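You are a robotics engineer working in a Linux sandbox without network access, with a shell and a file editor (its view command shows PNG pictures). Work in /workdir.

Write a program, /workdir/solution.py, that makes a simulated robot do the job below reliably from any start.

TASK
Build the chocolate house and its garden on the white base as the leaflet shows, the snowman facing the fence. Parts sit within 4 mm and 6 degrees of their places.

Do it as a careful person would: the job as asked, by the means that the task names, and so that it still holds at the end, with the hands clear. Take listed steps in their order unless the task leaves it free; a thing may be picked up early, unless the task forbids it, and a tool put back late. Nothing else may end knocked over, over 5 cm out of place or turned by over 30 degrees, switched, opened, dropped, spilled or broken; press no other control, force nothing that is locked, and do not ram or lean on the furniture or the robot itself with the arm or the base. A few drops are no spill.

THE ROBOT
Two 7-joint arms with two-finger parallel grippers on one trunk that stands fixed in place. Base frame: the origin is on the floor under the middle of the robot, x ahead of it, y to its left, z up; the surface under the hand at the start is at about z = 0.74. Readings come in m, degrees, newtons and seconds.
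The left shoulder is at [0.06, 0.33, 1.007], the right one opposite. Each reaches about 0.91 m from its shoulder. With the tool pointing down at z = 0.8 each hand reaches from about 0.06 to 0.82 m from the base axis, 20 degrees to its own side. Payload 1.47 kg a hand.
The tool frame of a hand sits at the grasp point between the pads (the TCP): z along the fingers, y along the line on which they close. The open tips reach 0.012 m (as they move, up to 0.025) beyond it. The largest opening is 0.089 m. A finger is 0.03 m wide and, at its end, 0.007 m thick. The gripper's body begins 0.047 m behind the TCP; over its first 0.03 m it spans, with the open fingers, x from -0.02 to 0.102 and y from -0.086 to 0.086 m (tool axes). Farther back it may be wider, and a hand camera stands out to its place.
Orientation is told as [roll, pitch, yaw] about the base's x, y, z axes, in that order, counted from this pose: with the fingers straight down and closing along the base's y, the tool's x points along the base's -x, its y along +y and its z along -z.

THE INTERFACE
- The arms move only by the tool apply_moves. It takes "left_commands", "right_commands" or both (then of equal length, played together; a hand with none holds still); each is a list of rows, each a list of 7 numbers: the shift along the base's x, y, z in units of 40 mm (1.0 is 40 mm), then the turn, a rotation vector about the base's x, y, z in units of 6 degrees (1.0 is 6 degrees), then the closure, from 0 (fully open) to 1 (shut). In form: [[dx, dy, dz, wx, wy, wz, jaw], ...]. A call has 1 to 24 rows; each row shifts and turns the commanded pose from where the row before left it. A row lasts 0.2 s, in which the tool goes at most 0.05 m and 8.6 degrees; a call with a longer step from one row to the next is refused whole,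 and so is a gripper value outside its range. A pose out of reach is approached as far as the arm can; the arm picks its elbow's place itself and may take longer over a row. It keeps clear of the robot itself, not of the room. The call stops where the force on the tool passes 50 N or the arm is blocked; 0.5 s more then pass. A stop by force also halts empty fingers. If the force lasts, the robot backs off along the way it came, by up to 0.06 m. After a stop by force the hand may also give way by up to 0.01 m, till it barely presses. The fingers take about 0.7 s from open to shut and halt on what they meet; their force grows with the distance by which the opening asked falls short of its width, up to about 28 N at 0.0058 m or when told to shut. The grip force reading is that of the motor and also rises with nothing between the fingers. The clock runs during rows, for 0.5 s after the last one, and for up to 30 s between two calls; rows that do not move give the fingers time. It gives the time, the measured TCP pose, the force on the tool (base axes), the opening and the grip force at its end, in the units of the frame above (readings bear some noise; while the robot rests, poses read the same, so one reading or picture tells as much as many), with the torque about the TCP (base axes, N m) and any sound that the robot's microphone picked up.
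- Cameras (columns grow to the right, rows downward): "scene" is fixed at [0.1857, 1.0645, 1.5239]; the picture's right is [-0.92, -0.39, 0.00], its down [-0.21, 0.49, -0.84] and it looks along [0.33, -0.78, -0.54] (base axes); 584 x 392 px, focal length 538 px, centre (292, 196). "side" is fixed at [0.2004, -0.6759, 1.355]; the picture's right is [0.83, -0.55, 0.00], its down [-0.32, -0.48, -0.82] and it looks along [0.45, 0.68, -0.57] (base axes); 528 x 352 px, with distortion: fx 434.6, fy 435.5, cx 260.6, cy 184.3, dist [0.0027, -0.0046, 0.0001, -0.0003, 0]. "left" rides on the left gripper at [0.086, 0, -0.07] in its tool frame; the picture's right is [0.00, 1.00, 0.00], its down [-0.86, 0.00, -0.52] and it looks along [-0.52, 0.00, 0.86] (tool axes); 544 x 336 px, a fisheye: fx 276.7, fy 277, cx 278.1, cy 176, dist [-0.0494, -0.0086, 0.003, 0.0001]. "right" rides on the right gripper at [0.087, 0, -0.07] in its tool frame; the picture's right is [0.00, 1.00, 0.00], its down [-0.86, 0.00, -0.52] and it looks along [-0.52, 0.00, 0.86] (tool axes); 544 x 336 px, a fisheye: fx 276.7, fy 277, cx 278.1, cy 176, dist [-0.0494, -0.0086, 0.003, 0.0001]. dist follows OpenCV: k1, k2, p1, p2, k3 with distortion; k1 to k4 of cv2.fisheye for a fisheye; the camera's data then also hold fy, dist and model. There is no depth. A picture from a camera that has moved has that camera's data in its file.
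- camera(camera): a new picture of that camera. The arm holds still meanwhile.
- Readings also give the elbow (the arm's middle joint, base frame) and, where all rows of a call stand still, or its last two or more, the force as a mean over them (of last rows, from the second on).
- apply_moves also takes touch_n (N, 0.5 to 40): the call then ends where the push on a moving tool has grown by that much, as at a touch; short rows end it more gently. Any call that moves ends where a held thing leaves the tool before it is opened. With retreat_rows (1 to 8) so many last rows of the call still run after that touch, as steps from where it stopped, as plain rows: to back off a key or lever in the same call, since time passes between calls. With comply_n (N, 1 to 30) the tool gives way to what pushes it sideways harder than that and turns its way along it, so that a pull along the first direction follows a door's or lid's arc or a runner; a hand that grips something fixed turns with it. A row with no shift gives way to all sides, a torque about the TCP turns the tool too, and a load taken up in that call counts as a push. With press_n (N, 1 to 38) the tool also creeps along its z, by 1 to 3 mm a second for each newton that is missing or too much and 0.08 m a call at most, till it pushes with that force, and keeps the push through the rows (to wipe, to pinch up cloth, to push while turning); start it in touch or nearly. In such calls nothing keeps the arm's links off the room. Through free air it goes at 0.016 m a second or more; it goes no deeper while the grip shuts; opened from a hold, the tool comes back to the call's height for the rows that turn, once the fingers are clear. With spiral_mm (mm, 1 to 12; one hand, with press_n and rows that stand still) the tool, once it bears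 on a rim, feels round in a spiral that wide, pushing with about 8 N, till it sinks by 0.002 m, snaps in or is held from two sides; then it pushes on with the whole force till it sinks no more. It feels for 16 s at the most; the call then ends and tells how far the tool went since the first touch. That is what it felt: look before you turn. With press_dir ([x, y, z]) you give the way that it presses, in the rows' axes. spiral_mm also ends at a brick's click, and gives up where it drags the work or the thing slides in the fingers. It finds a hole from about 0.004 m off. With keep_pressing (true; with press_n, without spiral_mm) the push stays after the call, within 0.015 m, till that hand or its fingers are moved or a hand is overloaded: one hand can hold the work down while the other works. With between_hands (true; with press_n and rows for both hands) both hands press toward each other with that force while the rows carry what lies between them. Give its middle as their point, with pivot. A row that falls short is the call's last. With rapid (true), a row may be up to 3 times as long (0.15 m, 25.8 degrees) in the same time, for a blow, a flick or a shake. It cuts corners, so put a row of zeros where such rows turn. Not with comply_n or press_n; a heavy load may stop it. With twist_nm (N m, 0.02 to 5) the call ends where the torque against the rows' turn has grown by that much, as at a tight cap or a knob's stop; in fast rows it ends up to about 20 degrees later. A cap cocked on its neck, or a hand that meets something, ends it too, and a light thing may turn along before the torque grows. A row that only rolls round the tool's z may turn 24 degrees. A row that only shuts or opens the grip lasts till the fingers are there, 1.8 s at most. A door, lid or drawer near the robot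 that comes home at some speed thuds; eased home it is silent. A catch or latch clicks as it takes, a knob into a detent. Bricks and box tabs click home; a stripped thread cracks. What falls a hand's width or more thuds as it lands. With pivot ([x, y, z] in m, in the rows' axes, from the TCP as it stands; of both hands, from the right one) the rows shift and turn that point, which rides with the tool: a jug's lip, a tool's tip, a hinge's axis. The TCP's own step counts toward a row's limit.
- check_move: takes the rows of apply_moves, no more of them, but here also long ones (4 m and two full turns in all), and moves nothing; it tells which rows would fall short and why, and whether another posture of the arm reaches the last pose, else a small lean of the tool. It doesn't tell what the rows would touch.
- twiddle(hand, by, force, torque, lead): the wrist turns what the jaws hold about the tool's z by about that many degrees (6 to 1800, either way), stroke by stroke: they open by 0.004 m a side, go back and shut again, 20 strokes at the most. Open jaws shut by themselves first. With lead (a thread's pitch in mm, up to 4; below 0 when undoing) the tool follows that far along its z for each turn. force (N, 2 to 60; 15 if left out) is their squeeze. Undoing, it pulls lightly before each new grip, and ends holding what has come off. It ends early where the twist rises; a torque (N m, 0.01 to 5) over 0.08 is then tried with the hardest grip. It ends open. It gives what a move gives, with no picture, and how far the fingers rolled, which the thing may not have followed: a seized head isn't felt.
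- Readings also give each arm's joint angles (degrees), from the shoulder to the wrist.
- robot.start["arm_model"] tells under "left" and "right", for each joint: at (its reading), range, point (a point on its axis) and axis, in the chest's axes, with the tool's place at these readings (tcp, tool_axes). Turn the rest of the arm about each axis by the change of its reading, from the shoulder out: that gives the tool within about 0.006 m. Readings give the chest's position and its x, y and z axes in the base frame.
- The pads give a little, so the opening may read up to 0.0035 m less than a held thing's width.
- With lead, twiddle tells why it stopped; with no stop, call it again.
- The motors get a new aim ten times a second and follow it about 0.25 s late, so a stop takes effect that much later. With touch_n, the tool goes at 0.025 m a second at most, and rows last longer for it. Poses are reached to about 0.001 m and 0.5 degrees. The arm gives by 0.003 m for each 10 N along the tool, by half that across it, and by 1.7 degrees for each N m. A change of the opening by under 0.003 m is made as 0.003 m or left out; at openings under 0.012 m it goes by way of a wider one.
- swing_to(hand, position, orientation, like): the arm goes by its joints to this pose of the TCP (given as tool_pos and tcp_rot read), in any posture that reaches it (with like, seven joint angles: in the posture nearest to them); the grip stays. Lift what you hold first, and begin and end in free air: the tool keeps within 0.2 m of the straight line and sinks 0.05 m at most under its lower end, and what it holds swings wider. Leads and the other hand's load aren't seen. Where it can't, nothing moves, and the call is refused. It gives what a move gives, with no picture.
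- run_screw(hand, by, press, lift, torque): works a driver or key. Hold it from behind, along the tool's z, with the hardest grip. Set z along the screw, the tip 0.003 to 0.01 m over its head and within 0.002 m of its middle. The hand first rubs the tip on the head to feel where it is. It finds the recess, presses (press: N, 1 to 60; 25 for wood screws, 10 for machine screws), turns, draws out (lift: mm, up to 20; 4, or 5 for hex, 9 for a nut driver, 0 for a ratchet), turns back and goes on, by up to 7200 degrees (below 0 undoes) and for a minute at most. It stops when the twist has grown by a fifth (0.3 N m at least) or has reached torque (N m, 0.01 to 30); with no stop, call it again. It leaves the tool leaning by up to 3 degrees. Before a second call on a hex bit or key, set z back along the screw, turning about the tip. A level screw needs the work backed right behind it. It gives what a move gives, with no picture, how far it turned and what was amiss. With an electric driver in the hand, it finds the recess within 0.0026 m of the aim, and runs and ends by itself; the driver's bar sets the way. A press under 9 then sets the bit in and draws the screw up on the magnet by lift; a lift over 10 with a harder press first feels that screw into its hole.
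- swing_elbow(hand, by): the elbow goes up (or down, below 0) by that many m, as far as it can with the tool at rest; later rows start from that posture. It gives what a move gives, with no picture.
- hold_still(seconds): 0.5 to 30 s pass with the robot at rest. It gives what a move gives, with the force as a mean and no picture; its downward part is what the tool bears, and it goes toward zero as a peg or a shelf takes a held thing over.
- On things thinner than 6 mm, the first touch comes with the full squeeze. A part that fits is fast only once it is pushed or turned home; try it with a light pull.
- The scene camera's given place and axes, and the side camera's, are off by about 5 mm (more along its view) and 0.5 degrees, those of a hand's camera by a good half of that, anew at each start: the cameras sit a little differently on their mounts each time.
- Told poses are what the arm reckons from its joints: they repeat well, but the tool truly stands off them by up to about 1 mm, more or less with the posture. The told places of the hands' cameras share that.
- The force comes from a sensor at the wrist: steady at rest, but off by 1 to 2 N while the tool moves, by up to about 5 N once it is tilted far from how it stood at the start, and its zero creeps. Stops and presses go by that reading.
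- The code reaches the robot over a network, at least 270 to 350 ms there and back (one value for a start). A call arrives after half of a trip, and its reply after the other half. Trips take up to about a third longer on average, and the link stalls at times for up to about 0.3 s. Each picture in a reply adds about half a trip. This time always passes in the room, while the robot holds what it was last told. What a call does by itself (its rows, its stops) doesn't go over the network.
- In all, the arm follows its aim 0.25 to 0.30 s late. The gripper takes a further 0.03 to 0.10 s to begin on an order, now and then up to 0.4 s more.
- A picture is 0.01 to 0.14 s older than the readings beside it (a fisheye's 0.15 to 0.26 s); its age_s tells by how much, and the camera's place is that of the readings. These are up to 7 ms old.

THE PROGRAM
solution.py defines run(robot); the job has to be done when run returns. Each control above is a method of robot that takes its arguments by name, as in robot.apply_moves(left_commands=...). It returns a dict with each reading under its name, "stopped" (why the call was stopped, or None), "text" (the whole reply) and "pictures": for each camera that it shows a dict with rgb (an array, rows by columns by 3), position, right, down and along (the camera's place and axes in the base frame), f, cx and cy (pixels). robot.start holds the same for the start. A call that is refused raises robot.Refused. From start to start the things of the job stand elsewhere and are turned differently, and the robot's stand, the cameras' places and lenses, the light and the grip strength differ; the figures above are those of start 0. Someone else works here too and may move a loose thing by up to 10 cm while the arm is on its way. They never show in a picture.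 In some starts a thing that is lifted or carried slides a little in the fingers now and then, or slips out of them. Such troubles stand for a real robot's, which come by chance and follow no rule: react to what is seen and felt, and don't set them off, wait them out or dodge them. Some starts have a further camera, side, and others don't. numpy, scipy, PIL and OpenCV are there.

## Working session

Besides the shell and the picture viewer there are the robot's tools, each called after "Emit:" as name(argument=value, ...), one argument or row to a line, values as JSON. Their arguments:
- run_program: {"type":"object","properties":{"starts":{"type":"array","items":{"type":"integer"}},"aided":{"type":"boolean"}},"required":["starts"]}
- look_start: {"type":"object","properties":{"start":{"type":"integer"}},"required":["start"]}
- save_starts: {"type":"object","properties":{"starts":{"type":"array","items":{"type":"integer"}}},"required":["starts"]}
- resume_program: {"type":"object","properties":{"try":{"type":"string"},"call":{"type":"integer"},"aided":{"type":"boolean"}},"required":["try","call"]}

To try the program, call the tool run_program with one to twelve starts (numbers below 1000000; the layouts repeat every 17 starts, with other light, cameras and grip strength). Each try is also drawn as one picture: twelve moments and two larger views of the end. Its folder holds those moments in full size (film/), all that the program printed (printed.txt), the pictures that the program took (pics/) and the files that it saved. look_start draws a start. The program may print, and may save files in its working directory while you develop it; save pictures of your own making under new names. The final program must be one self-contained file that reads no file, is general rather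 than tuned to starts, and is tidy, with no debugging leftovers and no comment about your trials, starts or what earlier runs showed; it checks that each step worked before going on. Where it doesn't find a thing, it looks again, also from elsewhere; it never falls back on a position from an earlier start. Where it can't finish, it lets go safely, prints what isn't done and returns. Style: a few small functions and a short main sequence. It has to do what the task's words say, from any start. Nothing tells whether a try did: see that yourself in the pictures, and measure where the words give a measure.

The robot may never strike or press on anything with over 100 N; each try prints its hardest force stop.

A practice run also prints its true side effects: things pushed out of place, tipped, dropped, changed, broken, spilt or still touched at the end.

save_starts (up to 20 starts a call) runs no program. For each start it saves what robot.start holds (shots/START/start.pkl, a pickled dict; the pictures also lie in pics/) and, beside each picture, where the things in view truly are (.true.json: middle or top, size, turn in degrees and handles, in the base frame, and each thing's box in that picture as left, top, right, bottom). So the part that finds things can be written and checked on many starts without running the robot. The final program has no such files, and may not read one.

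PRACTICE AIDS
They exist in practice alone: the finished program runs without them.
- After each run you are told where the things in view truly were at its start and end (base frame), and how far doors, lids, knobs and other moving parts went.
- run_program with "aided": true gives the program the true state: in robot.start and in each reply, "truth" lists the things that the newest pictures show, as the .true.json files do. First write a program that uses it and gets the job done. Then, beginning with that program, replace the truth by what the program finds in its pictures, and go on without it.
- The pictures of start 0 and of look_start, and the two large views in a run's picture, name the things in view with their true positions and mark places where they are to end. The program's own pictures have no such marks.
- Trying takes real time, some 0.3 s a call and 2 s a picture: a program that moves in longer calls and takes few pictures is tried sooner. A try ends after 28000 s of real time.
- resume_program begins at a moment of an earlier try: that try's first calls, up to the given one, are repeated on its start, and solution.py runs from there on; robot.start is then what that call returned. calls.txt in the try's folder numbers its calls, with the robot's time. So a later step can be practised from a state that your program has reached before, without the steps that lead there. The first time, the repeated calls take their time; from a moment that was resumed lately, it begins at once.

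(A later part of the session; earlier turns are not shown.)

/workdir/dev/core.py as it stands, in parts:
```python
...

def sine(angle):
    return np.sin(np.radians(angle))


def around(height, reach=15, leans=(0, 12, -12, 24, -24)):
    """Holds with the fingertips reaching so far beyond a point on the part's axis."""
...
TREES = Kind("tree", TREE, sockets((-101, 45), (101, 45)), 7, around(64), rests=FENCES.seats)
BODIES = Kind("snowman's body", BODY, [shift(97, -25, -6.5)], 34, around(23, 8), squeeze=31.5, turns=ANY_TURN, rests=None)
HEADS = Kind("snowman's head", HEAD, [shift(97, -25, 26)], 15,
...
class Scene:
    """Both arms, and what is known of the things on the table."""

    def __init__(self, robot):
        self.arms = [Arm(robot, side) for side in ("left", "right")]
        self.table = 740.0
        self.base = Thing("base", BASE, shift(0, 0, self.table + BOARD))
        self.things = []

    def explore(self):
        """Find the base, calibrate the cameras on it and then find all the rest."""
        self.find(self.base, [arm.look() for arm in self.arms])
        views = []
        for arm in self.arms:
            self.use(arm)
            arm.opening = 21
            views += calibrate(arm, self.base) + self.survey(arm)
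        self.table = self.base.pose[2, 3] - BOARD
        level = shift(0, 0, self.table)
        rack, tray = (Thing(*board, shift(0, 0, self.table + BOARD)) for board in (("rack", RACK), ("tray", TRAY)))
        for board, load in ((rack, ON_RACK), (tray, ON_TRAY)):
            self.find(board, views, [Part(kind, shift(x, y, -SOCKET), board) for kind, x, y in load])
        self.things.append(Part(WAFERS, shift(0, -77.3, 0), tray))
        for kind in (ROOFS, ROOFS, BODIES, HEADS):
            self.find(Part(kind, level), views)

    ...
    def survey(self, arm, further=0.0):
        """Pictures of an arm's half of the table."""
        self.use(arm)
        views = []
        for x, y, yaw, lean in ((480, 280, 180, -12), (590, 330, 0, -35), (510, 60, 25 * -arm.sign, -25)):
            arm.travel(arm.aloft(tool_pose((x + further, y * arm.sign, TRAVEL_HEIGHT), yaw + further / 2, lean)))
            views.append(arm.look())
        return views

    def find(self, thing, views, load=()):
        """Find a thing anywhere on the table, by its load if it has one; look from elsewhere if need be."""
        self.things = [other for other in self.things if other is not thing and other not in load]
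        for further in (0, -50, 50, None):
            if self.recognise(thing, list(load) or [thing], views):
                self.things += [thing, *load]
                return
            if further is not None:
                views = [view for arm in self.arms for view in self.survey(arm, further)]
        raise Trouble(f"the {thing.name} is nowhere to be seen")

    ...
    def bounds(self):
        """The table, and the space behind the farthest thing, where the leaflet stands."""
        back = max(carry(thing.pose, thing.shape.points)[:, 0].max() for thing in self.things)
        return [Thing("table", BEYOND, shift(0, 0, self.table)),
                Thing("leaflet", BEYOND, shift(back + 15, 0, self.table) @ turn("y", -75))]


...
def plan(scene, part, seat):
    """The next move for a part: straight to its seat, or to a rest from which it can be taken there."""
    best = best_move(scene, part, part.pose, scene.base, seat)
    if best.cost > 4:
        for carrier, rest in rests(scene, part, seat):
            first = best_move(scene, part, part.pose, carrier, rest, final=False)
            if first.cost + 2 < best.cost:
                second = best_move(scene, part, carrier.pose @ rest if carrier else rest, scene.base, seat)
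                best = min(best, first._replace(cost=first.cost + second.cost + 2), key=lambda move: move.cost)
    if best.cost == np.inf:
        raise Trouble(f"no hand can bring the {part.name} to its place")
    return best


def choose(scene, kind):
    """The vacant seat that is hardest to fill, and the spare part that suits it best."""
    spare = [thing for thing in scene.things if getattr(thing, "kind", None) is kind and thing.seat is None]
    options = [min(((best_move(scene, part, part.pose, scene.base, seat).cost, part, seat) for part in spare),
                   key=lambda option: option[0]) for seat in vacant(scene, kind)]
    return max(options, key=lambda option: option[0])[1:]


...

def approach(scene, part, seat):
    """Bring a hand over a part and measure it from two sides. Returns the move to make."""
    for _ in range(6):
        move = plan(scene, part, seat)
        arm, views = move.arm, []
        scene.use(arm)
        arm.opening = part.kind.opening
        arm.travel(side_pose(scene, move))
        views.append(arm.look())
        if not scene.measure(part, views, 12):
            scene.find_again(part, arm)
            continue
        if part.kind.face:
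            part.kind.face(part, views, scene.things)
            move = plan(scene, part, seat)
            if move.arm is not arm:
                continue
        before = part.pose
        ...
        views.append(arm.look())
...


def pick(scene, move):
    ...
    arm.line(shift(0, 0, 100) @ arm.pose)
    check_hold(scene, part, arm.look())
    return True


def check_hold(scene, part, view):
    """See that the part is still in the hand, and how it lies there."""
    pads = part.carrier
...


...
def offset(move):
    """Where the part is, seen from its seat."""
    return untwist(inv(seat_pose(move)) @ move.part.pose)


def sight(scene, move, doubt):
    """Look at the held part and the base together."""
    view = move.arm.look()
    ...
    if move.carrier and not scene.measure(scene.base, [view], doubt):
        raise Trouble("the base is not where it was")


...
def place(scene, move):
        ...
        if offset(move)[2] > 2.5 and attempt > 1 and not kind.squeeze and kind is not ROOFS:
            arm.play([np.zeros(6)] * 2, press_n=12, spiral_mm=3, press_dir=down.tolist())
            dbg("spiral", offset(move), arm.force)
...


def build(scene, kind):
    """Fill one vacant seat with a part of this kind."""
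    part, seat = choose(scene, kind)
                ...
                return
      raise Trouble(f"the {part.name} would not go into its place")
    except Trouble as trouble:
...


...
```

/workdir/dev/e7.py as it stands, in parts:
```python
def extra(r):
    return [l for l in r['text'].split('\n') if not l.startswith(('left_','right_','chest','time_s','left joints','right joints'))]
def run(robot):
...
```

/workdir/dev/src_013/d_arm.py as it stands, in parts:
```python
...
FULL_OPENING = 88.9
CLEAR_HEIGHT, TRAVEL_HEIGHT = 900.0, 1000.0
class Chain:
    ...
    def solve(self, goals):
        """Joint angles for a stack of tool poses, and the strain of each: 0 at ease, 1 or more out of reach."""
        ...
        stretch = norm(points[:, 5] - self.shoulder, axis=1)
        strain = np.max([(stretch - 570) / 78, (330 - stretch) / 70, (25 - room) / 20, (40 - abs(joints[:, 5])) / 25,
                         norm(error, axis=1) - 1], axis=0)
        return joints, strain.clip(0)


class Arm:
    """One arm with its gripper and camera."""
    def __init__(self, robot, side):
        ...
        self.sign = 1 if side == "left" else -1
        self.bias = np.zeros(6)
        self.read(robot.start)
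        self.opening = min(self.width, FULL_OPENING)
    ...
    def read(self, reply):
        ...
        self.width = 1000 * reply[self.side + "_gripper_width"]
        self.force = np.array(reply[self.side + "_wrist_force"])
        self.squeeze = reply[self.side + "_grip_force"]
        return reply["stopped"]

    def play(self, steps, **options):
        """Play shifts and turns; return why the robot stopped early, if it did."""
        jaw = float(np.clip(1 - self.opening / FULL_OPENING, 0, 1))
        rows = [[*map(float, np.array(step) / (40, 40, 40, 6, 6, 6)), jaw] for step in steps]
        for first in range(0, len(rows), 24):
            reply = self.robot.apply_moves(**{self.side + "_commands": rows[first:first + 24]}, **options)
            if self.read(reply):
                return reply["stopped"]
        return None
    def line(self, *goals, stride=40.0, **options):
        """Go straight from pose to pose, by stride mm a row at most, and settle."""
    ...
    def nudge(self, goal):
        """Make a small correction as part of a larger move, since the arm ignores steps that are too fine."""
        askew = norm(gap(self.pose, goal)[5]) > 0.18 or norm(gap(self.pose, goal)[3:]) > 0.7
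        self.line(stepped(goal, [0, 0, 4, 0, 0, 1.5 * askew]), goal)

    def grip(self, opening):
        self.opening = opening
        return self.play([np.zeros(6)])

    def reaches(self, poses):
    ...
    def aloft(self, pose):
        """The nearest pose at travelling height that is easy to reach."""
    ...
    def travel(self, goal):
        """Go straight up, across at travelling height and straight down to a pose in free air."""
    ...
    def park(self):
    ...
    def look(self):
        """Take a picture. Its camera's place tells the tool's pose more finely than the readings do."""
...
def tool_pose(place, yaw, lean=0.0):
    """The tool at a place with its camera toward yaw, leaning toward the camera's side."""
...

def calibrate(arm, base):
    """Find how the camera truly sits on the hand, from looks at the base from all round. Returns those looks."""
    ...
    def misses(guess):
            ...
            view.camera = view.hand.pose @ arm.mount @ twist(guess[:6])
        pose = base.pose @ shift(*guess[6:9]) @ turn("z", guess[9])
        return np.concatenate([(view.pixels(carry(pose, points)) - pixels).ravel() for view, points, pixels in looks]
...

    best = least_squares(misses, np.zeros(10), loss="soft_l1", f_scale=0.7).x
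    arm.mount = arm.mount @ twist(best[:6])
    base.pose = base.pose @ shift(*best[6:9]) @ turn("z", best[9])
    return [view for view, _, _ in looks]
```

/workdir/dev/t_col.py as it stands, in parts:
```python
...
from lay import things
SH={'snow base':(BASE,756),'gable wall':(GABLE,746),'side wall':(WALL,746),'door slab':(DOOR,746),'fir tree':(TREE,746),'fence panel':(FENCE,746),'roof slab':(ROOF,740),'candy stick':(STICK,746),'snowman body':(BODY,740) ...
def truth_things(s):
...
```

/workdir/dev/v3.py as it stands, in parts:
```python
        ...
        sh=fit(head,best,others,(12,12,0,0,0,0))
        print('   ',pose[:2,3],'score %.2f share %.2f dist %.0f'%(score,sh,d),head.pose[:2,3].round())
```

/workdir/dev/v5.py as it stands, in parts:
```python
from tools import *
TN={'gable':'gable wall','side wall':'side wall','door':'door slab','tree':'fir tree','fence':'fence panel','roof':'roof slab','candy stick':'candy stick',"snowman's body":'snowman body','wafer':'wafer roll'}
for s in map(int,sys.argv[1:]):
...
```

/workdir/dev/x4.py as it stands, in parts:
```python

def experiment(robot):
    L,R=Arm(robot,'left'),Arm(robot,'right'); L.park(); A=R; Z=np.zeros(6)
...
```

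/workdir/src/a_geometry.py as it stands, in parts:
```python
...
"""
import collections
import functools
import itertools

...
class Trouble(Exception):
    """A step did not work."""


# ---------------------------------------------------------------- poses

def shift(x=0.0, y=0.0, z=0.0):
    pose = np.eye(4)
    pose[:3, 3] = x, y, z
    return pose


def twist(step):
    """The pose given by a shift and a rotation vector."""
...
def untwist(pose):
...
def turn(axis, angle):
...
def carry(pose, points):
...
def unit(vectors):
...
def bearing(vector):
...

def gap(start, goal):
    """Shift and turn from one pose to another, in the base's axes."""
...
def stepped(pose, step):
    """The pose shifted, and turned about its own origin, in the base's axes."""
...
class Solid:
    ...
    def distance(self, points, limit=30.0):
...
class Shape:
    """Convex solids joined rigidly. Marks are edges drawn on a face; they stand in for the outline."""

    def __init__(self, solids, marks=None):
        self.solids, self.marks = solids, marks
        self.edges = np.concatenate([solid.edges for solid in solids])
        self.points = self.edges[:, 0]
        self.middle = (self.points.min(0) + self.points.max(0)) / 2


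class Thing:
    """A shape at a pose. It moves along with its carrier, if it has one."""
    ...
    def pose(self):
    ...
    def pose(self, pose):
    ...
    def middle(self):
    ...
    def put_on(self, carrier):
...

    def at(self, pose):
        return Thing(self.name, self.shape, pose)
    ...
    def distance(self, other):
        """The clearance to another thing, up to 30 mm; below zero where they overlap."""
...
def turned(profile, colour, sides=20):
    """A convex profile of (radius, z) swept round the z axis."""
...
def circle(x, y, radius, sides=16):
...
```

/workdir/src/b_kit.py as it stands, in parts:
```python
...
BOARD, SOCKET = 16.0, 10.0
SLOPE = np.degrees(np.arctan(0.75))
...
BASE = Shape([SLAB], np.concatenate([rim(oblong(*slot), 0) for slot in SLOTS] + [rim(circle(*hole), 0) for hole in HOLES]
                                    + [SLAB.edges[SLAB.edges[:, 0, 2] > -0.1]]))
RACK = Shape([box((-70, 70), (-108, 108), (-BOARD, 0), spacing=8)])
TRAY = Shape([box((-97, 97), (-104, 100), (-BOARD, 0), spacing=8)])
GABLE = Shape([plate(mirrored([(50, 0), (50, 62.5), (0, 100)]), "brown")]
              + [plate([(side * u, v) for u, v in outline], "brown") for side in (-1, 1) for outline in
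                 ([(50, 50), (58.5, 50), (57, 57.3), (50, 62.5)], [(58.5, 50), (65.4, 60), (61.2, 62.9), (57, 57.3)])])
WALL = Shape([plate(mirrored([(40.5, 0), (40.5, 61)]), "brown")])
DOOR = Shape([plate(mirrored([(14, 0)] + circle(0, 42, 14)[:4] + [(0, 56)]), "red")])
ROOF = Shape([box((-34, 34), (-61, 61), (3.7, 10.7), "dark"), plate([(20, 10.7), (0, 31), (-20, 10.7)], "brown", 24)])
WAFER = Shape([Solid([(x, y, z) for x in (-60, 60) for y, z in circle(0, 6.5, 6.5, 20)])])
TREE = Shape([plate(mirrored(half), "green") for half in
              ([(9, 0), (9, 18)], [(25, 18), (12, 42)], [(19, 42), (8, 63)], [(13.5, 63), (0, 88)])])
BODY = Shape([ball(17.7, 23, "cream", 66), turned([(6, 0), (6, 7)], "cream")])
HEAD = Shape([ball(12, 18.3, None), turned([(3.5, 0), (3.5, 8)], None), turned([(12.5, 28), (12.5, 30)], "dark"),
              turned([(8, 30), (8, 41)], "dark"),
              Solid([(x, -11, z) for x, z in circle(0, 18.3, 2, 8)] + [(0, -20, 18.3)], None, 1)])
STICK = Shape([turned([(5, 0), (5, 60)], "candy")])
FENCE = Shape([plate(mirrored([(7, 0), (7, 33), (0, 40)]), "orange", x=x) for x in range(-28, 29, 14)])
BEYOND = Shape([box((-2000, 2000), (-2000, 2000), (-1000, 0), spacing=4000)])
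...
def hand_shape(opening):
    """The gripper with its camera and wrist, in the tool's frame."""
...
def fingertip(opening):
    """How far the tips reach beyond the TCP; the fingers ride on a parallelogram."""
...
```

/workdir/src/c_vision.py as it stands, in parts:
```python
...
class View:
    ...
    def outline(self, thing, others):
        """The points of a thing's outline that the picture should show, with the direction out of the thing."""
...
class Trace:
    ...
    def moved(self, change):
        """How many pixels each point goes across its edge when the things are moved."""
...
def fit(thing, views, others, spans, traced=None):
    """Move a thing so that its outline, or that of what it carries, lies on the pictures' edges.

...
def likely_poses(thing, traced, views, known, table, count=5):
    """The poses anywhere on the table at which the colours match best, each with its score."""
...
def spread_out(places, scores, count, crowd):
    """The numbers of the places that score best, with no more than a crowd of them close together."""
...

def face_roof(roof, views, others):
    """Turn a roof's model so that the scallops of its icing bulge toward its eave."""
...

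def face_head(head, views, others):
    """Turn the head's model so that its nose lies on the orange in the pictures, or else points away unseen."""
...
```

View /workdir/v/m1.png

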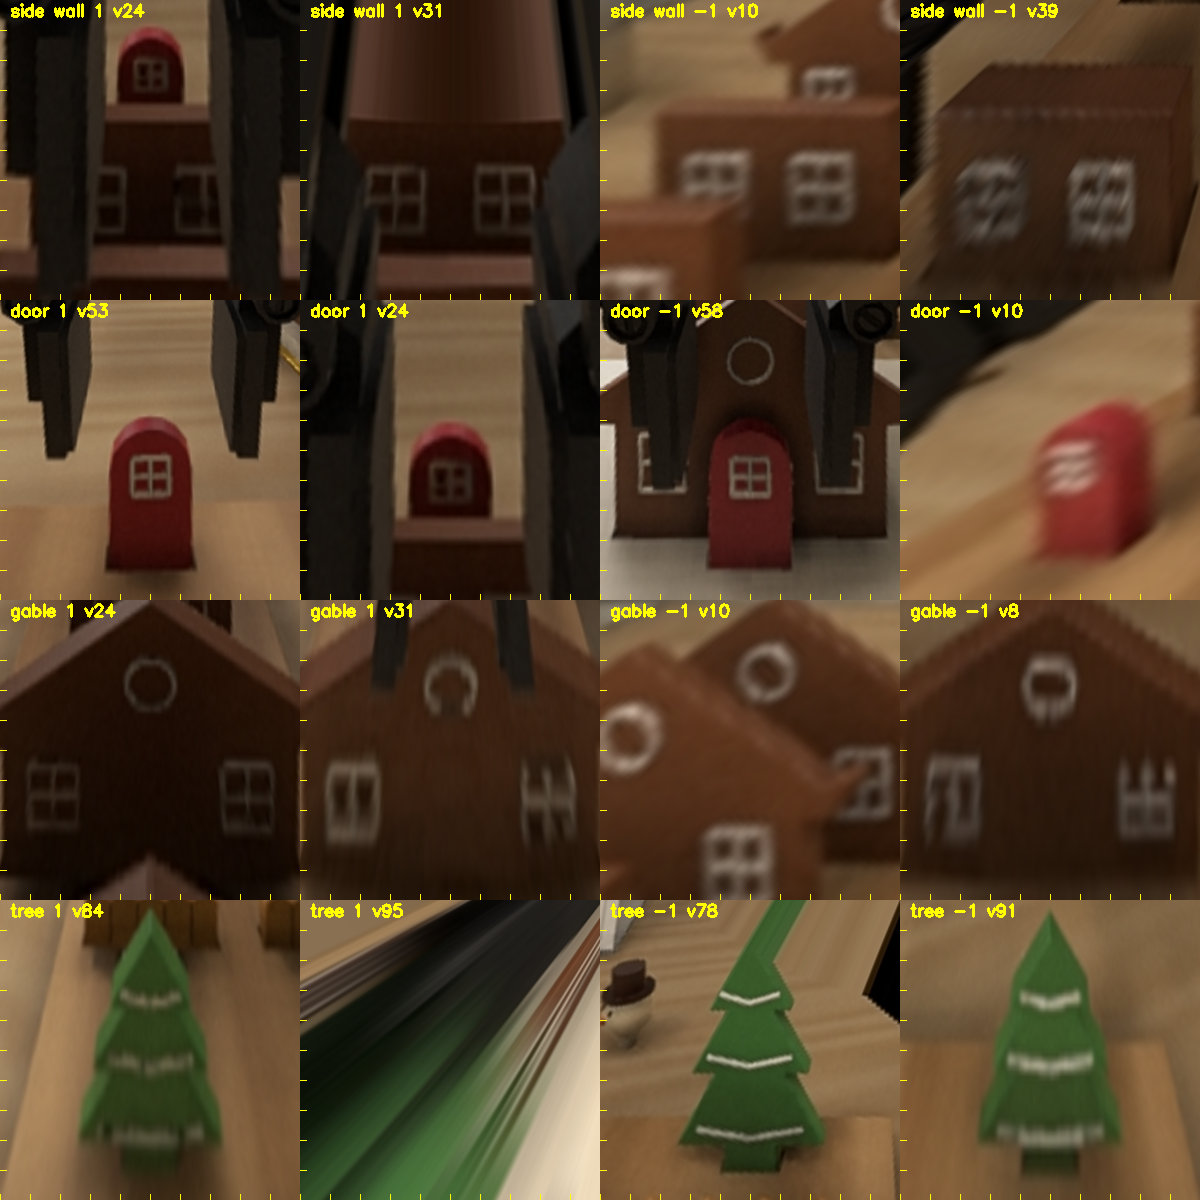

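```bash
cd /workdir; python3 - <<'E'
import re
def sub(path,a,b,n=1):
    s=open(path).read(); assert s.count(a)>=1,(path,a); open(path,'w').write(s.replace(a,b) if n==0 else s.replace(a,b,n))
p='src/a_geometry.py'
sub(p,'''    """A step did not work."""
''','''    """A step did not work."""


class Lost(Trouble):
    """A thing is not where it was thought to be."""

    def __init__(self, thing):
        super().__init__(f"the {thing.name} is not where it was")
        self.thing = thing
''')
sub(p,'import collections\n','import collections\nimport contextlib\n')
sub(p,'''def gap(start, goal):''','''def sine(angle):
    return np.sin(np.radians(angle))


def gap(start, goal):''')
sub(p,'''    """Convex solids joined rigidly. Marks are edges drawn on a face; they stand in for the outline."""

    def __init__(self, solids, marks=None):
        self.solids, self.marks = solids, marks
''','''    """Convex solids joined rigidly.

    Marks are edges drawn on a face; they stand in for the outline. A round shape names the axis it is round about."""

    def __init__(self, solids, marks=None, axis=None):
        self.solids, self.marks = solids, marks
        self.telling = np.array([name != axis for name in "xyz"])
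''')
sub(p,'''    def at(self, pose):''','''    def spans(self, doubt):
        """How far it may be off along and about its own axes."""
        moving, turning = ((1, 1, 0), (0, 0, 0.5)) if self.upright else (np.ones(3), np.ones(3))
        return doubt * np.r_[moving, turning * self.shape.telling]

    def at(self, pose):''')
p='src/b_kit.py'
sub(p,'''circle(0, 6.5, 6.5, 20)])])''','''circle(0, 6.5, 6.5, 20)], "board")], axis="x")''')
sub(p,'''turned([(6, 0), (6, 7)], "cream")])''','''turned([(6, 0), (6, 7)], "cream")], axis="z")''')
sub(p,'''[(0, -20, 18.3)], None, 1)])''','''[(0, -20, 18.3)], None, 1)], axis="z")''')
sub(p,'''(5, 60)], "candy")])''','''(5, 60)], "candy")], axis="z")''')

p='src/c_vision.py'
s=open(p).read(); i=s.index('def face_roof'); j=s.index('def face_head')
s=s[:i]+'''def face_icing(thing, views, others, icing, flip, across):
    """Flip a model, or leave it, so that its lines of icing lie on the white in the pictures."""
    def brightness(pose):
        colours = np.concatenate([view.colours(carry(pose, icing), others) for view in views]).mean(1)
        return np.nansum(colours) / (np.isfinite(colours).sum() + 1)

    thing.pose = max(thing.pose, thing.pose @ flip, key=lambda pose: max(brightness(pose @ slip) for slip in across))
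    return True


def face_roof(roof, views, others):
    """The scallops on a roof bulge toward its eave."""
    scallops = np.array([(x + 6 * abs(np.sin(np.pi * y / 19.5)) ** 0.7, y, 11)
                         for x in (-27, -9.6, 7.8, 25.2) for y in np.r_[-58:-19:1.5, 20:59:1.5]])
    return face_icing(roof, views, others, scallops, turn("z", 180), [shift(x) for x in np.arange(-3, 3.1, 0.5)])


def face_wall(wall, views, others):
    """The windows of a side wall lie above its middle."""
    bars = np.array([(x, y, z) for x in np.r_[-27:-8, 9:28] for y in (-4, 4) for z in (22, 33, 44)])
    flip = shift(0, 0, 61) @ turn("y", 180)
    return wall.upright or face_icing(wall, views, others, bars, flip, [shift(0, 0, z) for z in (-0.7, 0, 0.7)])


def face_wafer(wafer, views, others):
    """A wafer is the same all round, so its model is rolled upright."""
    roll = -np.degrees(np.arctan2(*wafer.pose[2, 1:3]))
    wafer.pose = wafer.pose @ shift(*WAFER.middle) @ turn("x", roll) @ shift(*-WAFER.middle)
    return True


'''+s[j:]
open(p,'w').write(s)

p='src/d_arm.py'
sub(p,'''        strain = np.max([(stretch - 570) / 78, (330 - stretch) / 70, (25 - room) / 20, (40 - abs(joints[:, 5])) / 25,
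                         norm(error, axis=1) - 1], axis=0)''','''        trunk = np.clip(points[:, 5], *np.sort([self.shoulder * (1, 0, 1), self.shoulder * (1, -1, 1)], axis=0))
        strain = np.max([(stretch - 570) / 78, (330 - stretch) / 70, (25 - room) / 20, (40 - abs(joints[:, 5])) / 25,
                         (280 - norm(points[:, 5] - trunk, axis=1)) / 70, norm(error, axis=1) - 1], axis=0)''')
sub(p,'''        self.bias = np.zeros(6)
        self.read''','''        self.bias, self.part, self.hold = np.zeros(6), None, None
        self.read''')
sub(p,'''        self.force = np.array(reply[self.side + "_wrist_force"])
        self.squeeze = reply[self.side + "_grip_force"]
        return reply["stopped"]
''','''        self.squeeze = reply[self.side + "_grip_force"]
        if self.part and "left the tool" in (reply["stopped"] or ""):
            raise Lost(self.forget())
        return reply["stopped"]

    def forget(self):
        """Note that the part is no longer in the hand."""
        part, self.part = self.part, None
        part.put_on(None)
        return part
''')
sub(p,'''        self.line(stepped(goal, [0, 0, 4, 0, 0, 1.5 * askew]), goal)

    def grip(self, opening):
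        self.opening = opening
        return self.play([np.zeros(6)])
''','''        self.line(stepped(goal, [0, 0, 4, 0, 0, 1.5 * askew]), goal, touch_n=7)

    def grip(self, opening):
        self.opening = opening
        self.play([np.zeros(6)])

    def grips(self, width):
        """Whether the fingers bear on something that wide, once they have come to rest."""
        for _ in range(4):
            before = self.width
            self.read(self.robot.hold_still(seconds=0.5))
            if abs(self.width - before) < 0.3:
                break
        return abs(self.width - width) < 3 and self.squeeze > 0.7
''')
s=open(p).read(); i=s.index('def calibrate')
s=s[:i]+'''def feel_height(arm, base):
    """The height of the base's top, by a light touch."""
    outward = unit((base.pose[:3, 3] - arm.chain.shoulder) * (1, 1, 0))
    tool = tool_pose(base.pose[:3, 3] - 40 * outward + (0, 0, fingertip(arm.opening)), bearing(outward) - 45 * arm.sign)
    arm.travel(shift(0, 0, 15) @ tool)
    for _ in range(6):
        before = arm.pose[2, 3]
        touched = arm.line(shift(0, 0, -15) @ tool, stride=0.7, touch_n=4)
        if touched and before - arm.pose[2, 3] < 1:
            return before - fingertip(arm.width)
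    raise Trouble("the base can't be felt")


'''+s[i:]
s=s.replace('''shift(*guess[6:9]) @ turn("z", guess[9])''','''shift(*guess[6:8]) @ turn("z", guess[8])''').replace('np.zeros(10), loss','np.zeros(9), loss').replace('''shift(*best[6:9]) @ turn("z", best[9])''','''shift(*best[6:8]) @ turn("z", best[8])''')
open(p,'w').write(s)
E
cat > src/e_parts.py <<'E'


# ---------------------------------------------------------------- the parts, their seats and how they are held

HALF_FINGER = 15.5


class Hold:
    """A way to hold a part: the fingertips' place on it, the hand's yaw and lean, and the width between the pads."""

    def __init__(self, place, yaw, lean, width, frame=np.eye(4)):
        self.pose = frame @ tool_pose(place, yaw, lean) @ shift(0, 0, -fingertip(width))
        self.width, self.effort = width, 0.6 * abs(sine(lean)) + 2 * (abs(lean) > 36)
        self.opening, self.release = (min(width + room, FULL_OPENING) for room in (14, 7))


class Kind:
    """A kind of part.

    turns: the turns about its own z axis that leave it the same. face: finds which way it faces.
    give: by how much a soft part is squeezed. depth: how deep it goes into its seat.
    slant: how far it comes in sideways for each mm down. slide: how far it is slid home along its x axis.
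    rests: further slots in which it may wait to be taken anew."""

    def __init__(self, name, shape, seats, holds, turns=(0, 180), face=None, give=0.0, depth=SOCKET, slant=0.0,
                 slide=0.0, rests=()):
        self.name, self.shape, self.seats, self.holds, self.face = name, shape, seats, holds, face
        self.turns = [turn("z", angle) for angle in turns]
        self.give, self.depth, self.slant, self.slide, self.rests = give, depth, np.r_[0, slant, 1], slide, rests


class Part(Thing):
    def __init__(self, kind, pose, carrier=None):
        super().__init__(kind.name, kind.shape, pose, carrier)
        self.kind, self.seat, self.setbacks = kind, None, collections.Counter()


def around(height, width, reach=15, leans=(0, 12, -12, 24, -24)):
    """Holds with the fingertips reaching so far beyond a point on the part's axis."""
    return [Hold((-reach * sine(lean), 0, height - reach * sine(90 + lean)), 0, lean, width) for lean in leans]


def down_to(height, width, leans, yaws=(0,), reach=0):
    """Holds with the fingertips' lowest corners at that height."""
    return [Hold(carry(turn("z", yaw), np.array([-reach * sine(lean), 0, height + HALF_FINGER * abs(sine(lean))])),
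                 yaw, lean, width) for yaw in yaws for lean in leans]


def lying(height, width, reach=2.5, yaws=(90,), frame=np.eye(4)):
    """Holds by which a fallen part is stood up: the fingertips' corners reach so far beyond a point on its axis."""
    return [Hold(carry(turn("z", yaw), np.array([np.sign(lean) * (HALF_FINGER * sine(90 + lean) - reach), 0,
                                                 height - HALF_FINGER * abs(sine(lean))])), yaw, lean, width, frame)
            for yaw in yaws for lean in (-56, -49, 38, 45, 56)]


def sockets(*places, yaw=0):
    return [shift(x, y, -SOCKET) @ turn("z", yaw) for x, y in places]


ANY_TURN = range(0, 360, 15)
RIDGE = shift(0, 22, 100 - SOCKET)
HOOK = shift(59, 0, 55.8) @ turn("y", SLOPE)

FENCES = Kind("fence", FENCE, sockets((-80, -74), (80, -74)), around(35, 7, 8, (0, 10, -10, 20, -20)) + lying(27.5, 70))
GABLES = Kind("gable", GABLE, sockets((0, 68.5), (0, -24.5)), around(80, 7) + lying(6, 5, frame=HOOK))
WALLS = Kind("side wall", WALL, sockets((-46.5, 22), (46.5, 22), yaw=90),
             around(54, 7, leans=(0, 10, -10)) + lying(45, 81), face=face_wall)
DOORS = Kind("door", DOOR, sockets((0, -34.5)),
             [Hold((0, 4.3 - 15 * sine(90 + lean), 25 - 15 * sine(lean)), -90, lean, 28) for lean in (10, 15, 20)]
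             + lying(36, 28), slant=-0.2, rests=FENCES.seats)
ROOFS = Kind("roof", ROOF, [RIDGE @ turn("z", yaw) @ turn("y", SLOPE) @ shift(36.3, 0, -3.7) for yaw in (0, 180)],
             down_to(12.7, 24, (0, 12, -12, 24, -24, 36, -36), (0, 180), 16), turns=(0,), face=face_roof, slide=5.5)
WAFERS = Kind("wafer", WAFER, [RIDGE @ shift(0, 0, 3.5) @ turn("z", 90)], down_to(2.5, 12, (0, 7, -7, 14, -14)),
              face=face_wafer, give=1.5)
TREES = Kind("tree", TREE, sockets((-101, 45), (101, 45)), around(64, 7) + lying(42, 38), rests=FENCES.seats)
BODIES = Kind("snowman's body", BODY, [shift(97, -25, -6.5)], around(23, 34, 8) + lying(28, 34, 14),
              turns=ANY_TURN, give=2.5, depth=6.5)
HEADS = Kind("snowman's head", HEAD, [shift(97, -25, 26)],
             down_to(31, 15, (0, 12, -12, 22, -22), ANY_TURN) + lying(27, 23.5, 10, ANY_TURN),
             turns=(0,), face=face_head, give=2, depth=6.5)
STICKS = Kind("candy stick", STICK, sockets((-26, -74), (26, -74)), around(52, 10) + lying(42, 10, 4), turns=ANY_TURN)

LEAFLET = [GABLES, WALLS, DOORS, ROOFS, WAFERS, TREES, BODIES, HEADS, STICKS, FENCES]
ON_RACK = [(DOORS, 0, -84), (WALLS, 0, -42), (WALLS, 0, 0), (GABLES, 0, 42), (GABLES, 0, 84)]
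ON_TRAY = [(TREES, -47, 77), (TREES, 47, 77), (FENCES, -47, 33), (FENCES, 47, 33), (STICKS, -72, -19), (STICKS, -26, -19)]
E
cat > src/f_scene.py <<'E'


# ---------------------------------------------------------------- the table and what is on it

Guess = collections.namedtuple("Guess", "merit share pose upright views")
LOOKING_OPENING = 21.0
CLEAR, PRESENT = 0.55, 0.42


class Scene:
    """Both arms, and what is known of the things on the table."""

    def __init__(self, robot):
        self.arms = [Arm(robot, side) for side in ("left", "right")]
        self.table, self.back = 740.0, 650.0
        self.base = Thing("base", BASE, shift(0, 0, self.table + BOARD))
        self.things = [self.base]

    def explore(self):
        """Find the base, calibrate the cameras on it and then find all the rest."""
        self.find(self.base, [arm.look() for arm in self.arms], clear=0.3)
        views = []
        for arm in self.free_arms(self.base.middle):
            self.use(arm)
            arm.opening = LOOKING_OPENING
            if not views:
                self.table = feel_height(arm, self.base) - BOARD
                self.base.pose[2, 3] = self.table + BOARD
            views += calibrate(arm, self.base) + self.survey(arm)
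        rack, tray = (Thing(*board, shift(0, 0, self.table + BOARD)) for board in (("rack", RACK), ("tray", TRAY)))
        for board, load in ((rack, ON_RACK), (tray, ON_TRAY)):
            self.things += [board] + [Part(kind, shift(x, y, -SOCKET), board) for kind, x, y in load]
            self.find(board, views)
        self.things.append(Part(WAFERS, shift(0, -77.3, 0), tray))
        for kind in (ROOFS, ROOFS, BODIES, HEADS):
            self.things.append(Part(kind, shift(0, 0, self.table)))
            self.find(self.things[-1], views)

    def parts(self, kind):
        return [thing for thing in self.things if thing.shape is kind.shape]

    def load(self, thing):
        """The parts that stand on the rack or the tray."""
        return [] if thing is self.base else [part for part in self.things if part.carrier is thing]

    def bounds(self):
        """The table, and the space behind the farthest thing, where the leaflet stands."""
        return [Thing("table", BEYOND, shift(0, 0, self.table)),
                Thing("leaflet", BEYOND, shift(self.back + 15, 0, self.table) @ turn("y", -75))]

    def free_arms(self, place):
        return sorted([arm for arm in self.arms if not arm.part], key=lambda arm: norm(arm.chain.shoulder - place))

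    def use(self, arm):
        for other in self.arms:
            if other is not arm:
                other.park()

    def survey(self, arm, further=0.0):
        """Pictures of an arm's half of the table."""
        self.use(arm)
        views = []
        for x, y, yaw, lean in ((480, 280, 180, -12), (610, 130, 180, -10), (590, 330, 0, -35), (510, 60, -25, -25)):
            arm.travel(arm.aloft(tool_pose((x + further, y * arm.sign, TRAVEL_HEIGHT), (yaw + further / 2) * arm.sign, lean)))
            views.append(arm.look())
        return views

    def look_at(self, arm, place, yaws):
        """A close view of a place, with the camera on about one of these sides."""
        above = np.r_[place[:2], self.table + 155]
        inward = unit((arm.chain.shoulder - above) * (1, 1, 0))
        options = np.array(list(itertools.product(yaws, (0, -30, 30, -80, 80), (0, -20, 15), (0, 40, 80, 130), (0, 50))))
        poses = np.array([tool_pose(above + back * inward + (0, 0, up), yaw + off, lean) for yaw, off, lean, back, up in options])
        sight = inv(poses @ arm.mount) @ np.r_[place[:2], min(place[2], above[2] - 80), 1]
        across, down = np.degrees(np.arctan2(sight[:, :2].T, sight[:, 2]))
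        costs = abs(options) @ (0, 1 / 40, 1 / 40, 1 / 80, 1 / 50) + (across / 35) ** 4 + ((down + 10) / 15) ** 4
        costs += 3 * arm.chain.solve(poses)[1] ** 4
        self.use(arm)
        arm.travel(next((pose for pose in poses[np.argsort(costs)[:60]]
                         if crowding([pose], arm.opening, self.things + self.bounds()) < 0.1), arm.aloft(poses[costs.argmin()])))
        return arm.look()

    def look_round(self, place):
        """Close views of a place from three sides."""
        arm = self.free_arms(place)[0]
        arm.opening = LOOKING_OPENING
        return [self.look_at(arm, place, [bearing(place - arm.chain.shoulder) + yaw]) for yaw in (-60, 60, 180)]

    def find(self, thing, views, fallen=False, clear=CLEAR):
        """Find a thing anywhere on the table. Till it is clear, look closer at the best guess, or from elsewhere."""
        visited, last = [], (thing.pose, thing.upright)
        for attempt in range(9):
            guesses = sorted(self.guesses(thing, views, fallen), key=lambda guess: -guess.merit)
            if guesses and guesses[0].share > clear:
                return self.adopt(thing, guesses[0])
            thing.pose, thing.upright = last
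            places = [carry(guess.pose, thing.shape.middle) for guess in guesses]
            places = [place for place in places if all(norm(place - other) > 50 for other in visited)]
            if places and attempt % 3 < 2:
                visited.append(places[0])
                views = views[-16:] + self.look_round(places[0])
            else:
                views = [view for arm in self.free_arms(thing.middle) for view in self.survey(arm, (0, 40, -50)[attempt // 3])]
        raise Trouble(f"the {thing.name} is nowhere to be seen")

    def guesses(self, thing, views, fallen):
        """Where a thing may be: where it last was or where its colours show, fitted to its outline."""
        traced = self.load(thing) or [thing]
        known = [other for other in self.things if other is not thing and other not in traced
                 and (other.carrier is not thing)]
        starts = [(thing.pose, 0.3, thing.upright)]
        level = shift(0, 0, self.table + BOARD * (not isinstance(thing, Part)))
        for upright in (True, False)[:1 + fallen]:
            thing.pose, thing.upright = level, upright
            flip = shift(*thing.shape.middle) @ turn("z" if upright else "y", 180) @ shift(*-thing.shape.middle)
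            flips = [np.eye(4)] if upright and isinstance(thing, Part) else [np.eye(4), flip]
            starts += [(pose @ spin, score, upright) for pose, score in likely_poses(thing, traced, views, known, self.table)
                       for spin in flips]
        least = max(0.08, 0.5 * max(score for _, score, _ in starts[1:]))
        for number, (thing.pose, score, thing.upright) in enumerate(starts):
            if score > least or not number:
                others = self.things
                best = sorted(views, key=lambda view: -len(view.outline(traced[-1], others)[0])
                              / norm(view.camera[:3, 3] - thing.middle) ** 2)[:3]
                share = fit(thing, best, others, thing.spans(12), traced)
                if share > 0.2 and all(thing.distance(other) > -5 for other in known if other.shape not in (BASE, RACK, TRAY)):
                    yield Guess(score * share ** 2, share, thing.pose, thing.upright, best)

    def adopt(self, thing, guess):
        thing.pose, thing.upright = guess.pose, guess.upright
        if isinstance(thing, Part) and thing.kind.face:
            thing.kind.face(thing, guess.views, self.things)
        self.back = max(self.back, carry(thing.pose, thing.shape.points)[:, 0].max())

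    def find_again(self, thing):
        """Find a thing that has been moved, or has fallen. If it stood on a board, that may have been moved."""
        views = self.look_round(thing.middle)
        if thing.carrier:
            with contextlib.suppress(Trouble):
                self.find(thing.carrier, views)
                return self.measure(thing, self.look_round(thing.middle), 2)
            thing.put_on(None)
        self.find(thing, views, fallen=isinstance(thing, Part))

    def measure(self, thing, views, doubt):
        """Fit a thing, and the board under it, to close views."""
        root = thing.carrier or thing
        before, traced = (root.pose, thing.local), self.load(root) or [root]
        fit(root, views, self.things, root.spans(doubt), traced)
        share = fit(root, views, self.things, root.spans(1).clip((1, 1, 1, 0, 0, 0)), traced)
        if thing is not root:
            share = fit(thing, views, self.things, thing.spans(1) * (1, 1, 1, 2, 2, 2))
        if share < PRESENT:
            root.pose, thing.local = before
            raise Lost(thing)
E
cat > src/g_plan.py <<'E'


# ---------------------------------------------------------------- choosing a hand and a hold

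Move = collections.namedtuple("Move", "cost part arm hold start_turn carrier seat final")
NO_MOVE = Move(np.inf, *[None] * 7)
TABLE_TURNS = [turn("z", angle) for angle in range(0, 360, 30)]


def crowding(tools, opening, obstacles):
    """A cost for the hand coming near things at these poses; infinite if it would run into one."""
    hands = [Thing("hand", hand_shape(opening), tool) for tool in tools]
    cost = 0.0
    for thing in obstacles:
        if thing.shape is BEYOND or norm(thing.middle[:2] - tools[0][:2, 3]) < 300:
            room = min(hand.distance(thing) for hand in hands)
            if room < -0.5:
                return np.inf
            cost += max(0.0, 1 - room / 10) ** 2 + 3 * max(0.0, 0.8 - room)
    return cost


def efforts(arm, tools):
    """How hard it is for an arm to work at each of an array of tool poses, and to rise from there."""
    costs = np.full(tools.shape[:-2], np.inf)
    steep = tools[..., 2, 2] < -0.35
    if steep.any():
        strain, lifted = (arm.chain.solve(shift(0, 0, rise) @ tools[steep])[1] for rise in (0, 60))
        strain = np.maximum(strain, lifted)
        costs[steep] = np.where(strain < 0.95, 2 * strain ** 2 + 1.5 * (1 + tools[steep][:, 2, 2]), np.inf)
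    return costs


def roomiest(tools, costs, opening, obstacles, limit):
    """The lowest cost under a limit among some tool poses, with crowding on the way in counted, and its number."""
    best = limit, None
    for index in np.argsort(costs):
        if costs[index] < best[0]:
            way = [tools[index], tools[index] @ shift(0, 0, -35), shift(0, 0, 60) @ tools[index]]
            best = min(best, (costs[index] + crowding(way, opening, obstacles), index), key=lambda option: option[0])
    return best


def best_move(scene, part, start, carrier, seat, final=True):
    """The easiest way to bring a part to a seat, on its carrier or else the table; start is None for a held part."""
    kind, obstacles = part.kind, [thing for thing in scene.things if thing is not part] + scene.bounds()
    goal, end_turns = (carrier.pose @ seat, kind.turns) if carrier else (seat, TABLE_TURNS)
    options = []
    for arm in [arm for arm in scene.arms if start is not None or arm.part is part]:
        holds = kind.holds if start is not None else [arm.hold]
        ends = np.array([[goal @ spin @ hold.pose for spin in end_turns] for hold in holds])
        starts = np.array([[start @ spin @ hold.pose for spin in kind.turns] for hold in holds]) if start is not None else ends
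        first = efforts(arm, starts) * 1.0 if start is not None else np.zeros((1, 1))
        second = efforts(arm, ends) + 0.15 * (1 + ends[..., :3, 0] @ unit(scene.base.middle - goal[:3, 3]))
        second += np.array([[hold.effort + part.setbacks[arm, hold, final]] for hold in holds])
        options += zip(first.min(1) + second.min(1), itertools.repeat(arm), holds, starts, first, ends, second)
    best = NO_MOVE
    for least, arm, hold, starts, first, ends, second in sorted(options, key=lambda option: option[0]):
        if least < best.cost:
            placing, end = roomiest(ends, second, hold.release, obstacles, best.cost - first.min())
            taking, begin = (0.0, 0) if start is None else roomiest(starts, first, hold.opening, obstacles, best.cost - placing)
            if end is not None and begin is not None:
                best = Move(taking + placing, part, arm, hold, kind.turns[begin], carrier, seat @ end_turns[end], final)
    return best


def rests(scene, part, seat):
    """Places where a part may wait to be taken anew: vacant slots of its own size, and clear patches of the table."""
    slots = [other for other in [*vacant(scene, part.kind), *part.kind.rests] if other is not seat and part.kind is not ROOFS]
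    spots = [shift(x, y, scene.table) for x in range(340, 661, 40) for y in range(-300, 301, 40)]
    others = np.concatenate([carry(thing.pose, thing.shape.points[::5]) for thing in scene.things if thing is not part])
    room = np.array([min(120, norm(others[:, :2] - spot[:2, 3], axis=1).min()) - 0.1 * norm(spot[:2, 3] - (470, 0))
                     - 1000 * any(thing.distance(part.at(spot)) < 15 for thing in scene.things[:1]) for spot in spots])
    return ([(scene.base, slot) for slot in slots]
            + [(None, spots[index]) for index in spread_out(np.array(spots)[:, :3, 3] / 3, room, 3, 1)])


def vacant(scene, kind):
    return [seat for seat in kind.seats if not any(part.seat is seat for part in scene.parts(kind))]


def plan(scene, part, seat):
    """The next move for a part: straight to its seat, or to a rest from which it can be taken there."""
    start = None if any(arm.part is part for arm in scene.arms) else part.pose
    best = best_move(scene, part, start, scene.base, seat)
    if best.cost > 4:
        for carrier, rest in rests(scene, part, seat):
            first = best_move(scene, part, start, carrier, rest, final=False)
            detour = first.cost + (2 if carrier or part.kind is ROOFS else 3)
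            if detour < best.cost:
                second = best_move(scene, part, carrier.pose @ first.seat if carrier else first.seat, scene.base, seat)
                best = min(best, first._replace(cost=detour + second.cost), key=lambda move: move.cost)
    if best.cost == np.inf:
        raise Trouble(f"no hand can bring the {part.name} to its place")
    return best


def choose(scene, kind):
    """The vacant seat that is hardest to fill, and the spare part that suits it best."""
    spare = [part for part in scene.parts(kind) if part.seat is None]
    options = [min(((best_move(scene, part, part.pose, scene.base, seat).cost, part, seat) for part in spare),
                   key=lambda option: option[0]) for seat in vacant(scene, kind)]
    return max(options, key=lambda option: option[0])[1:]
E
cat > src/h_job.py <<'E'


# ---------------------------------------------------------------- taking a part

def grasp(move):
    return move.part.pose @ move.start_turn @ move.hold.pose


def approach(scene, move):
    """Bring the hand before a part and measure it from two sides; tell whether it lies as the move assumes."""
    arm, part, planned = move.arm, move.part, move.part.pose

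    def as_planned(views):
        faced = not part.kind.face or part.kind.face(part, views, scene.things) or not move.final
        return faced and norm(gap(planned, part.pose)) < 15

    sides = bearing(-planned[:3, 1]) + np.array([-30, 30]) if part.kind is HEADS else bearing(grasp(move)[:3, 0]) + np.array([-90, 90])
    arm.opening = move.hold.opening
    aside = scene.look_at(arm, part.middle, sides)
    scene.measure(part, [aside], 12 if part.upright else 3)
    if not as_planned([aside]):
        return False
    arm.travel(grasp(move) @ shift(0, 0, -45))
    ahead = arm.look()
    if part.upright:
        scene.measure(part, [ahead], 4)
    scene.measure(part, [aside, ahead], 2)
    return as_planned([aside, ahead])


def pick(scene, move):
    """Take a part and lift it clear."""
    arm, part, hold, tool = move.arm, move.part, move.hold, grasp(move)
    if arm.line(tool, stride=10, touch_n=7):
        arm.line(arm.pose @ shift(0, 0, -1.2))
    reached = norm(gap(arm.pose, tool)) < 3.5
    if reached:
        arm.grip(hold.width - part.kind.give if part.kind.give else 0)
    if not (reached and arm.grips(hold.width)):
        arm.grip(hold.opening)
        arm.line(arm.pose @ shift(0, 0, -45), stride=10)
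        raise Trouble(f"the {part.name} wasn't caught")
    arm.look()
    arm.part, arm.hold, part.carrier = part, hold, Thing("pads", None, np.eye(4), arm)
    part.local = twist(untwist(inv(arm.pose) @ tool) * (1, 0, 1, 0, 1, 0)) @ inv(hold.pose)
    arm.line(shift(0, 0, 14) @ arm.pose, stride=5)
    arm.line(shift(0, 0, 100) @ arm.pose)
    check_hold(scene, arm, arm.look())


def check_hold(scene, arm, view):
    """See that the part is still in the hand, and how it lies there."""
    part = arm.part
    if (abs(arm.width - arm.hold.width) > 3 or arm.squeeze < 0.7) and not arm.grips(arm.hold.width):
        raise Lost(arm.forget())
    if part.kind in (BODIES, HEADS, ROOFS):
        fit(part, [view], scene.things, (0, 0, 8, 0, 0, 0))
    fit(part.carrier, [view], scene.things, (0, 0.5, 0, 0.2, 0, 0.2) if part.upright else (2, 1, 2, 1, 3, 1), [part])


# ---------------------------------------------------------------- setting it in its place

HOVER = 20.0


def seat_pose(move):
    return move.carrier.pose @ move.seat if move.carrier else move.seat


def tool_for(move, place):
    """Where the tool must be for the held part to stand at a place in its seat's frame."""
    return seat_pose(move) @ shift(*place) @ inv(move.part.pose) @ move.arm.pose


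def offset(move):
    """Where the part is, seen from its seat."""
    return untwist(inv(seat_pose(move)) @ move.part.pose)


def sight(scene, move, doubt):
    """Look at the held part and the base together."""
    view = move.arm.look()
    check_hold(scene, move.arm, view)
    if move.carrier:
        scene.measure(move.carrier, [view], doubt)


def aim(scene, move, place):
    """Bring the held part exactly to a place over its seat."""
    for _ in range(3):
        sight(scene, move, 4)
        error = offset(move) - np.r_[place, 0, 0, 0]
        move.arm.nudge(tool_for(move, place))
        if norm(error[:2]) < 1.5 and norm(error[3:]) < 1.2:
            return


def lower(scene, move, feel_round):
    """Lower the held part till it bears, feeling round for the opening if asked; tell whether it went in."""
    arm, part, kind, down = move.arm, move.part, move.part.kind, -seat_pose(move)[:3, 2]
    arm.line(shift(*down * (offset(move)[2] + 1)) @ arm.pose, stride=1.5, touch_n=4 if kind.give else 7)
    if kind in (BODIES, HEADS):
        check_hold(scene, arm, arm.look())
    if offset(move)[2] > kind.depth + 1.5:
        part.pose = shift(*down * (offset(move)[2] - kind.depth)) @ part.pose
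    if feel_round and offset(move)[2] > kind.depth - 2.5:
        arm.play([np.zeros(6)] * 2, press_n=10, spiral_mm=3, press_dir=down.tolist())
    return offset(move)[2] < kind.depth - 2.5 or not move.carrier


def set_in(scene, move):
    """Put the held part into its seat; where it meets the rim, try again a little to the side."""
    arm, kind = move.arm, move.part.kind
    slide = kind.slide * move.final
    for attempt in range(7):
        aside = carry(turn("z", 137 * attempt), np.array([0.7 * (attempt > 1), 0, 0]))
        aim(scene, move, aside + (-slide, 0, HOVER))
        if lower(scene, move, attempt > 2 and not kind.give and not slide):
            if slide:
                height = offset(move)[2] + 0.7
                arm.line(tool_for(move, (-slide, 0, height)), tool_for(move, (-0.5, 0, height)), stride=1, touch_n=5)
            return
        arm.line(shift(*seat_pose(move)[:3, 2] * (HOVER - offset(move)[2])) @ arm.pose, stride=5)
    raise Trouble(f"the {kind.name} would not go in")


def place(scene, move):
    """Carry the held part to its seat, set it in, let go and see that it stays."""
    arm, part, kind = move.arm, move.part, move.part.kind
    rise = scene.base.pose[:3, :3] @ kind.slant * max(35, scene.table + 105 - seat_pose(move)[2, 3])
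    over = (-kind.slide * move.final, 0, HOVER)
    scene.use(arm)
    arm.travel(shift(*rise) @ tool_for(move, over))
    sight(scene, move, 12)
    arm.line(shift(*rise) @ tool_for(move, over), tool_for(move, over), stride=10, touch_n=7)
    set_in(scene, move)
    arm.forget()
    arm.grip(move.hold.release)
    part.carrier, part.local, part.upright = move.carrier, move.seat, True
    arm.line(arm.pose @ shift(0, 0, -45), stride=10)
    if fit(part, [arm.look()], scene.things, part.spans(3)) < PRESENT:
        raise Lost(part)


def sits(scene, part, seat):
    """Whether a part has been let go in its seat."""
    errors = [untwist(inv(scene.base.pose @ seat @ spin) @ part.pose) for spin in part.kind.turns]
    telling = part.shape.telling | (part.kind is HEADS)
    return (not any(arm.part is part for arm in scene.arms)
            and any(norm(error[:3]) < 3.5 and norm(error[3:] * telling) < 5 for error in errors))


# ---------------------------------------------------------------- the job

def build(scene, kind):
    """Fill one vacant seat with a part of this kind."""
    part, seat = choose(scene, kind)
    for _ in range(24):
        if sits(scene, part, seat):
            part.put_on(scene.base)
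            part.seat = seat
            return
        move = plan(scene, part, seat)
        try:
            if move.arm.part:
                place(scene, move)
            elif approach(scene, move):
                pick(scene, move)
        except Lost as lost:
            part.setbacks[move.arm, move.hold, move.final] += 0.3
            scene.find_again(lost.thing)
        except Trouble:
            part.setbacks[move.arm, move.hold, move.final] += 5 if move.arm.part else 1
    raise Trouble(f"the {part.name} would not go into its place")


def withdraw(scene):
    """Set down whatever is still held, and take both hands away."""
    for arm in sorted(scene.arms, key=lambda arm: arm.pose[2, 3]):
        for carrier, rest in rests(scene, arm.part, None) if arm.part else []:
            move = best_move(scene, arm.part, None, carrier, rest, final=False) if arm.part else NO_MOVE
            with contextlib.suppress(Trouble):
                if move.arm:
                    place(scene, move)
        with contextlib.suppress(Trouble):
            arm.park()


def run(robot):
    scene = Scene(robot)
    try:
        scene.explore()
        for kind in LEAFLET:
            while vacant(scene, kind):
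                build(scene, kind)
    except Trouble as trouble:
        print(f"Stopped: {trouble}. Not in place:", ", ".join(kind.name for kind in LEAFLET for _ in vacant(scene, kind)))
    withdraw(scene)
E
cat > dev/hook.py <<'E'


# ======== dev hook
import pickle as _pk, time as _time, traceback as _tb
np.set_printoptions(precision=2, suppress=True, linewidth=200)
NOTES=[]; LOG=[]; STATES={}; _views=[]; _t0=_time.time(); _CLOCK=[0]; _ROB=[None]
_SH={id(v):k for k,v in list(globals().items()) if isinstance(v,Shape)}
_KN={id(v):k for k,v in list(globals().items()) if isinstance(v,Kind)}
def _th(t): return (t.name,_SH.get(id(t.shape)),None if t.pose is None else t.pose.copy())
_logf=open('log.txt','w')
def dbg(*a): print('%.0f'%_CLOCK[0],*a,file=_logf,flush=True)
class _Rob:
    def __init__(s,r): s._r=r; s.start=r.start; s.Refused=r.Refused; s.last=r.start; s.n=0; s.npic=0
    def __getattr__(s,n):
        f=getattr(s._r,n)
        def g(**k):
            try: r=f(**k)
            except s.Refused as e: dbg('   refused',n,str(e)[:200]); raise
            s.n+=1
            if n=='camera': s.pic=r; s.npic+=1
            elif 'time_s' in r:
                s.last=r; _CLOCK[0]=r['time_s']
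                ex=[l for l in r['text'].split('\n') if l and not l.startswith(('left_','right_','chest','time_s','left joints','right joints','truth','stops so far'))]
                if ex: dbg('   call',s.n,n,{a:b for a,b in k.items() if 'commands' not in a and a!='press_dir'},' | '.join(ex).replace('the force on the tool changed by as much as was asked; the commanded pose now lies on the row\'s line, as far along as the tool got','TOUCH')[:300])
            return r
        return g
_look=Arm.look
def _look2(self,*a,**k):
    v=_look(self,*a,**k); r=self.robot.pic; p=r['pictures'][self.side]
    v.idx=len(_views); v.truth=r.get('truth'); v.call=self.robot.n
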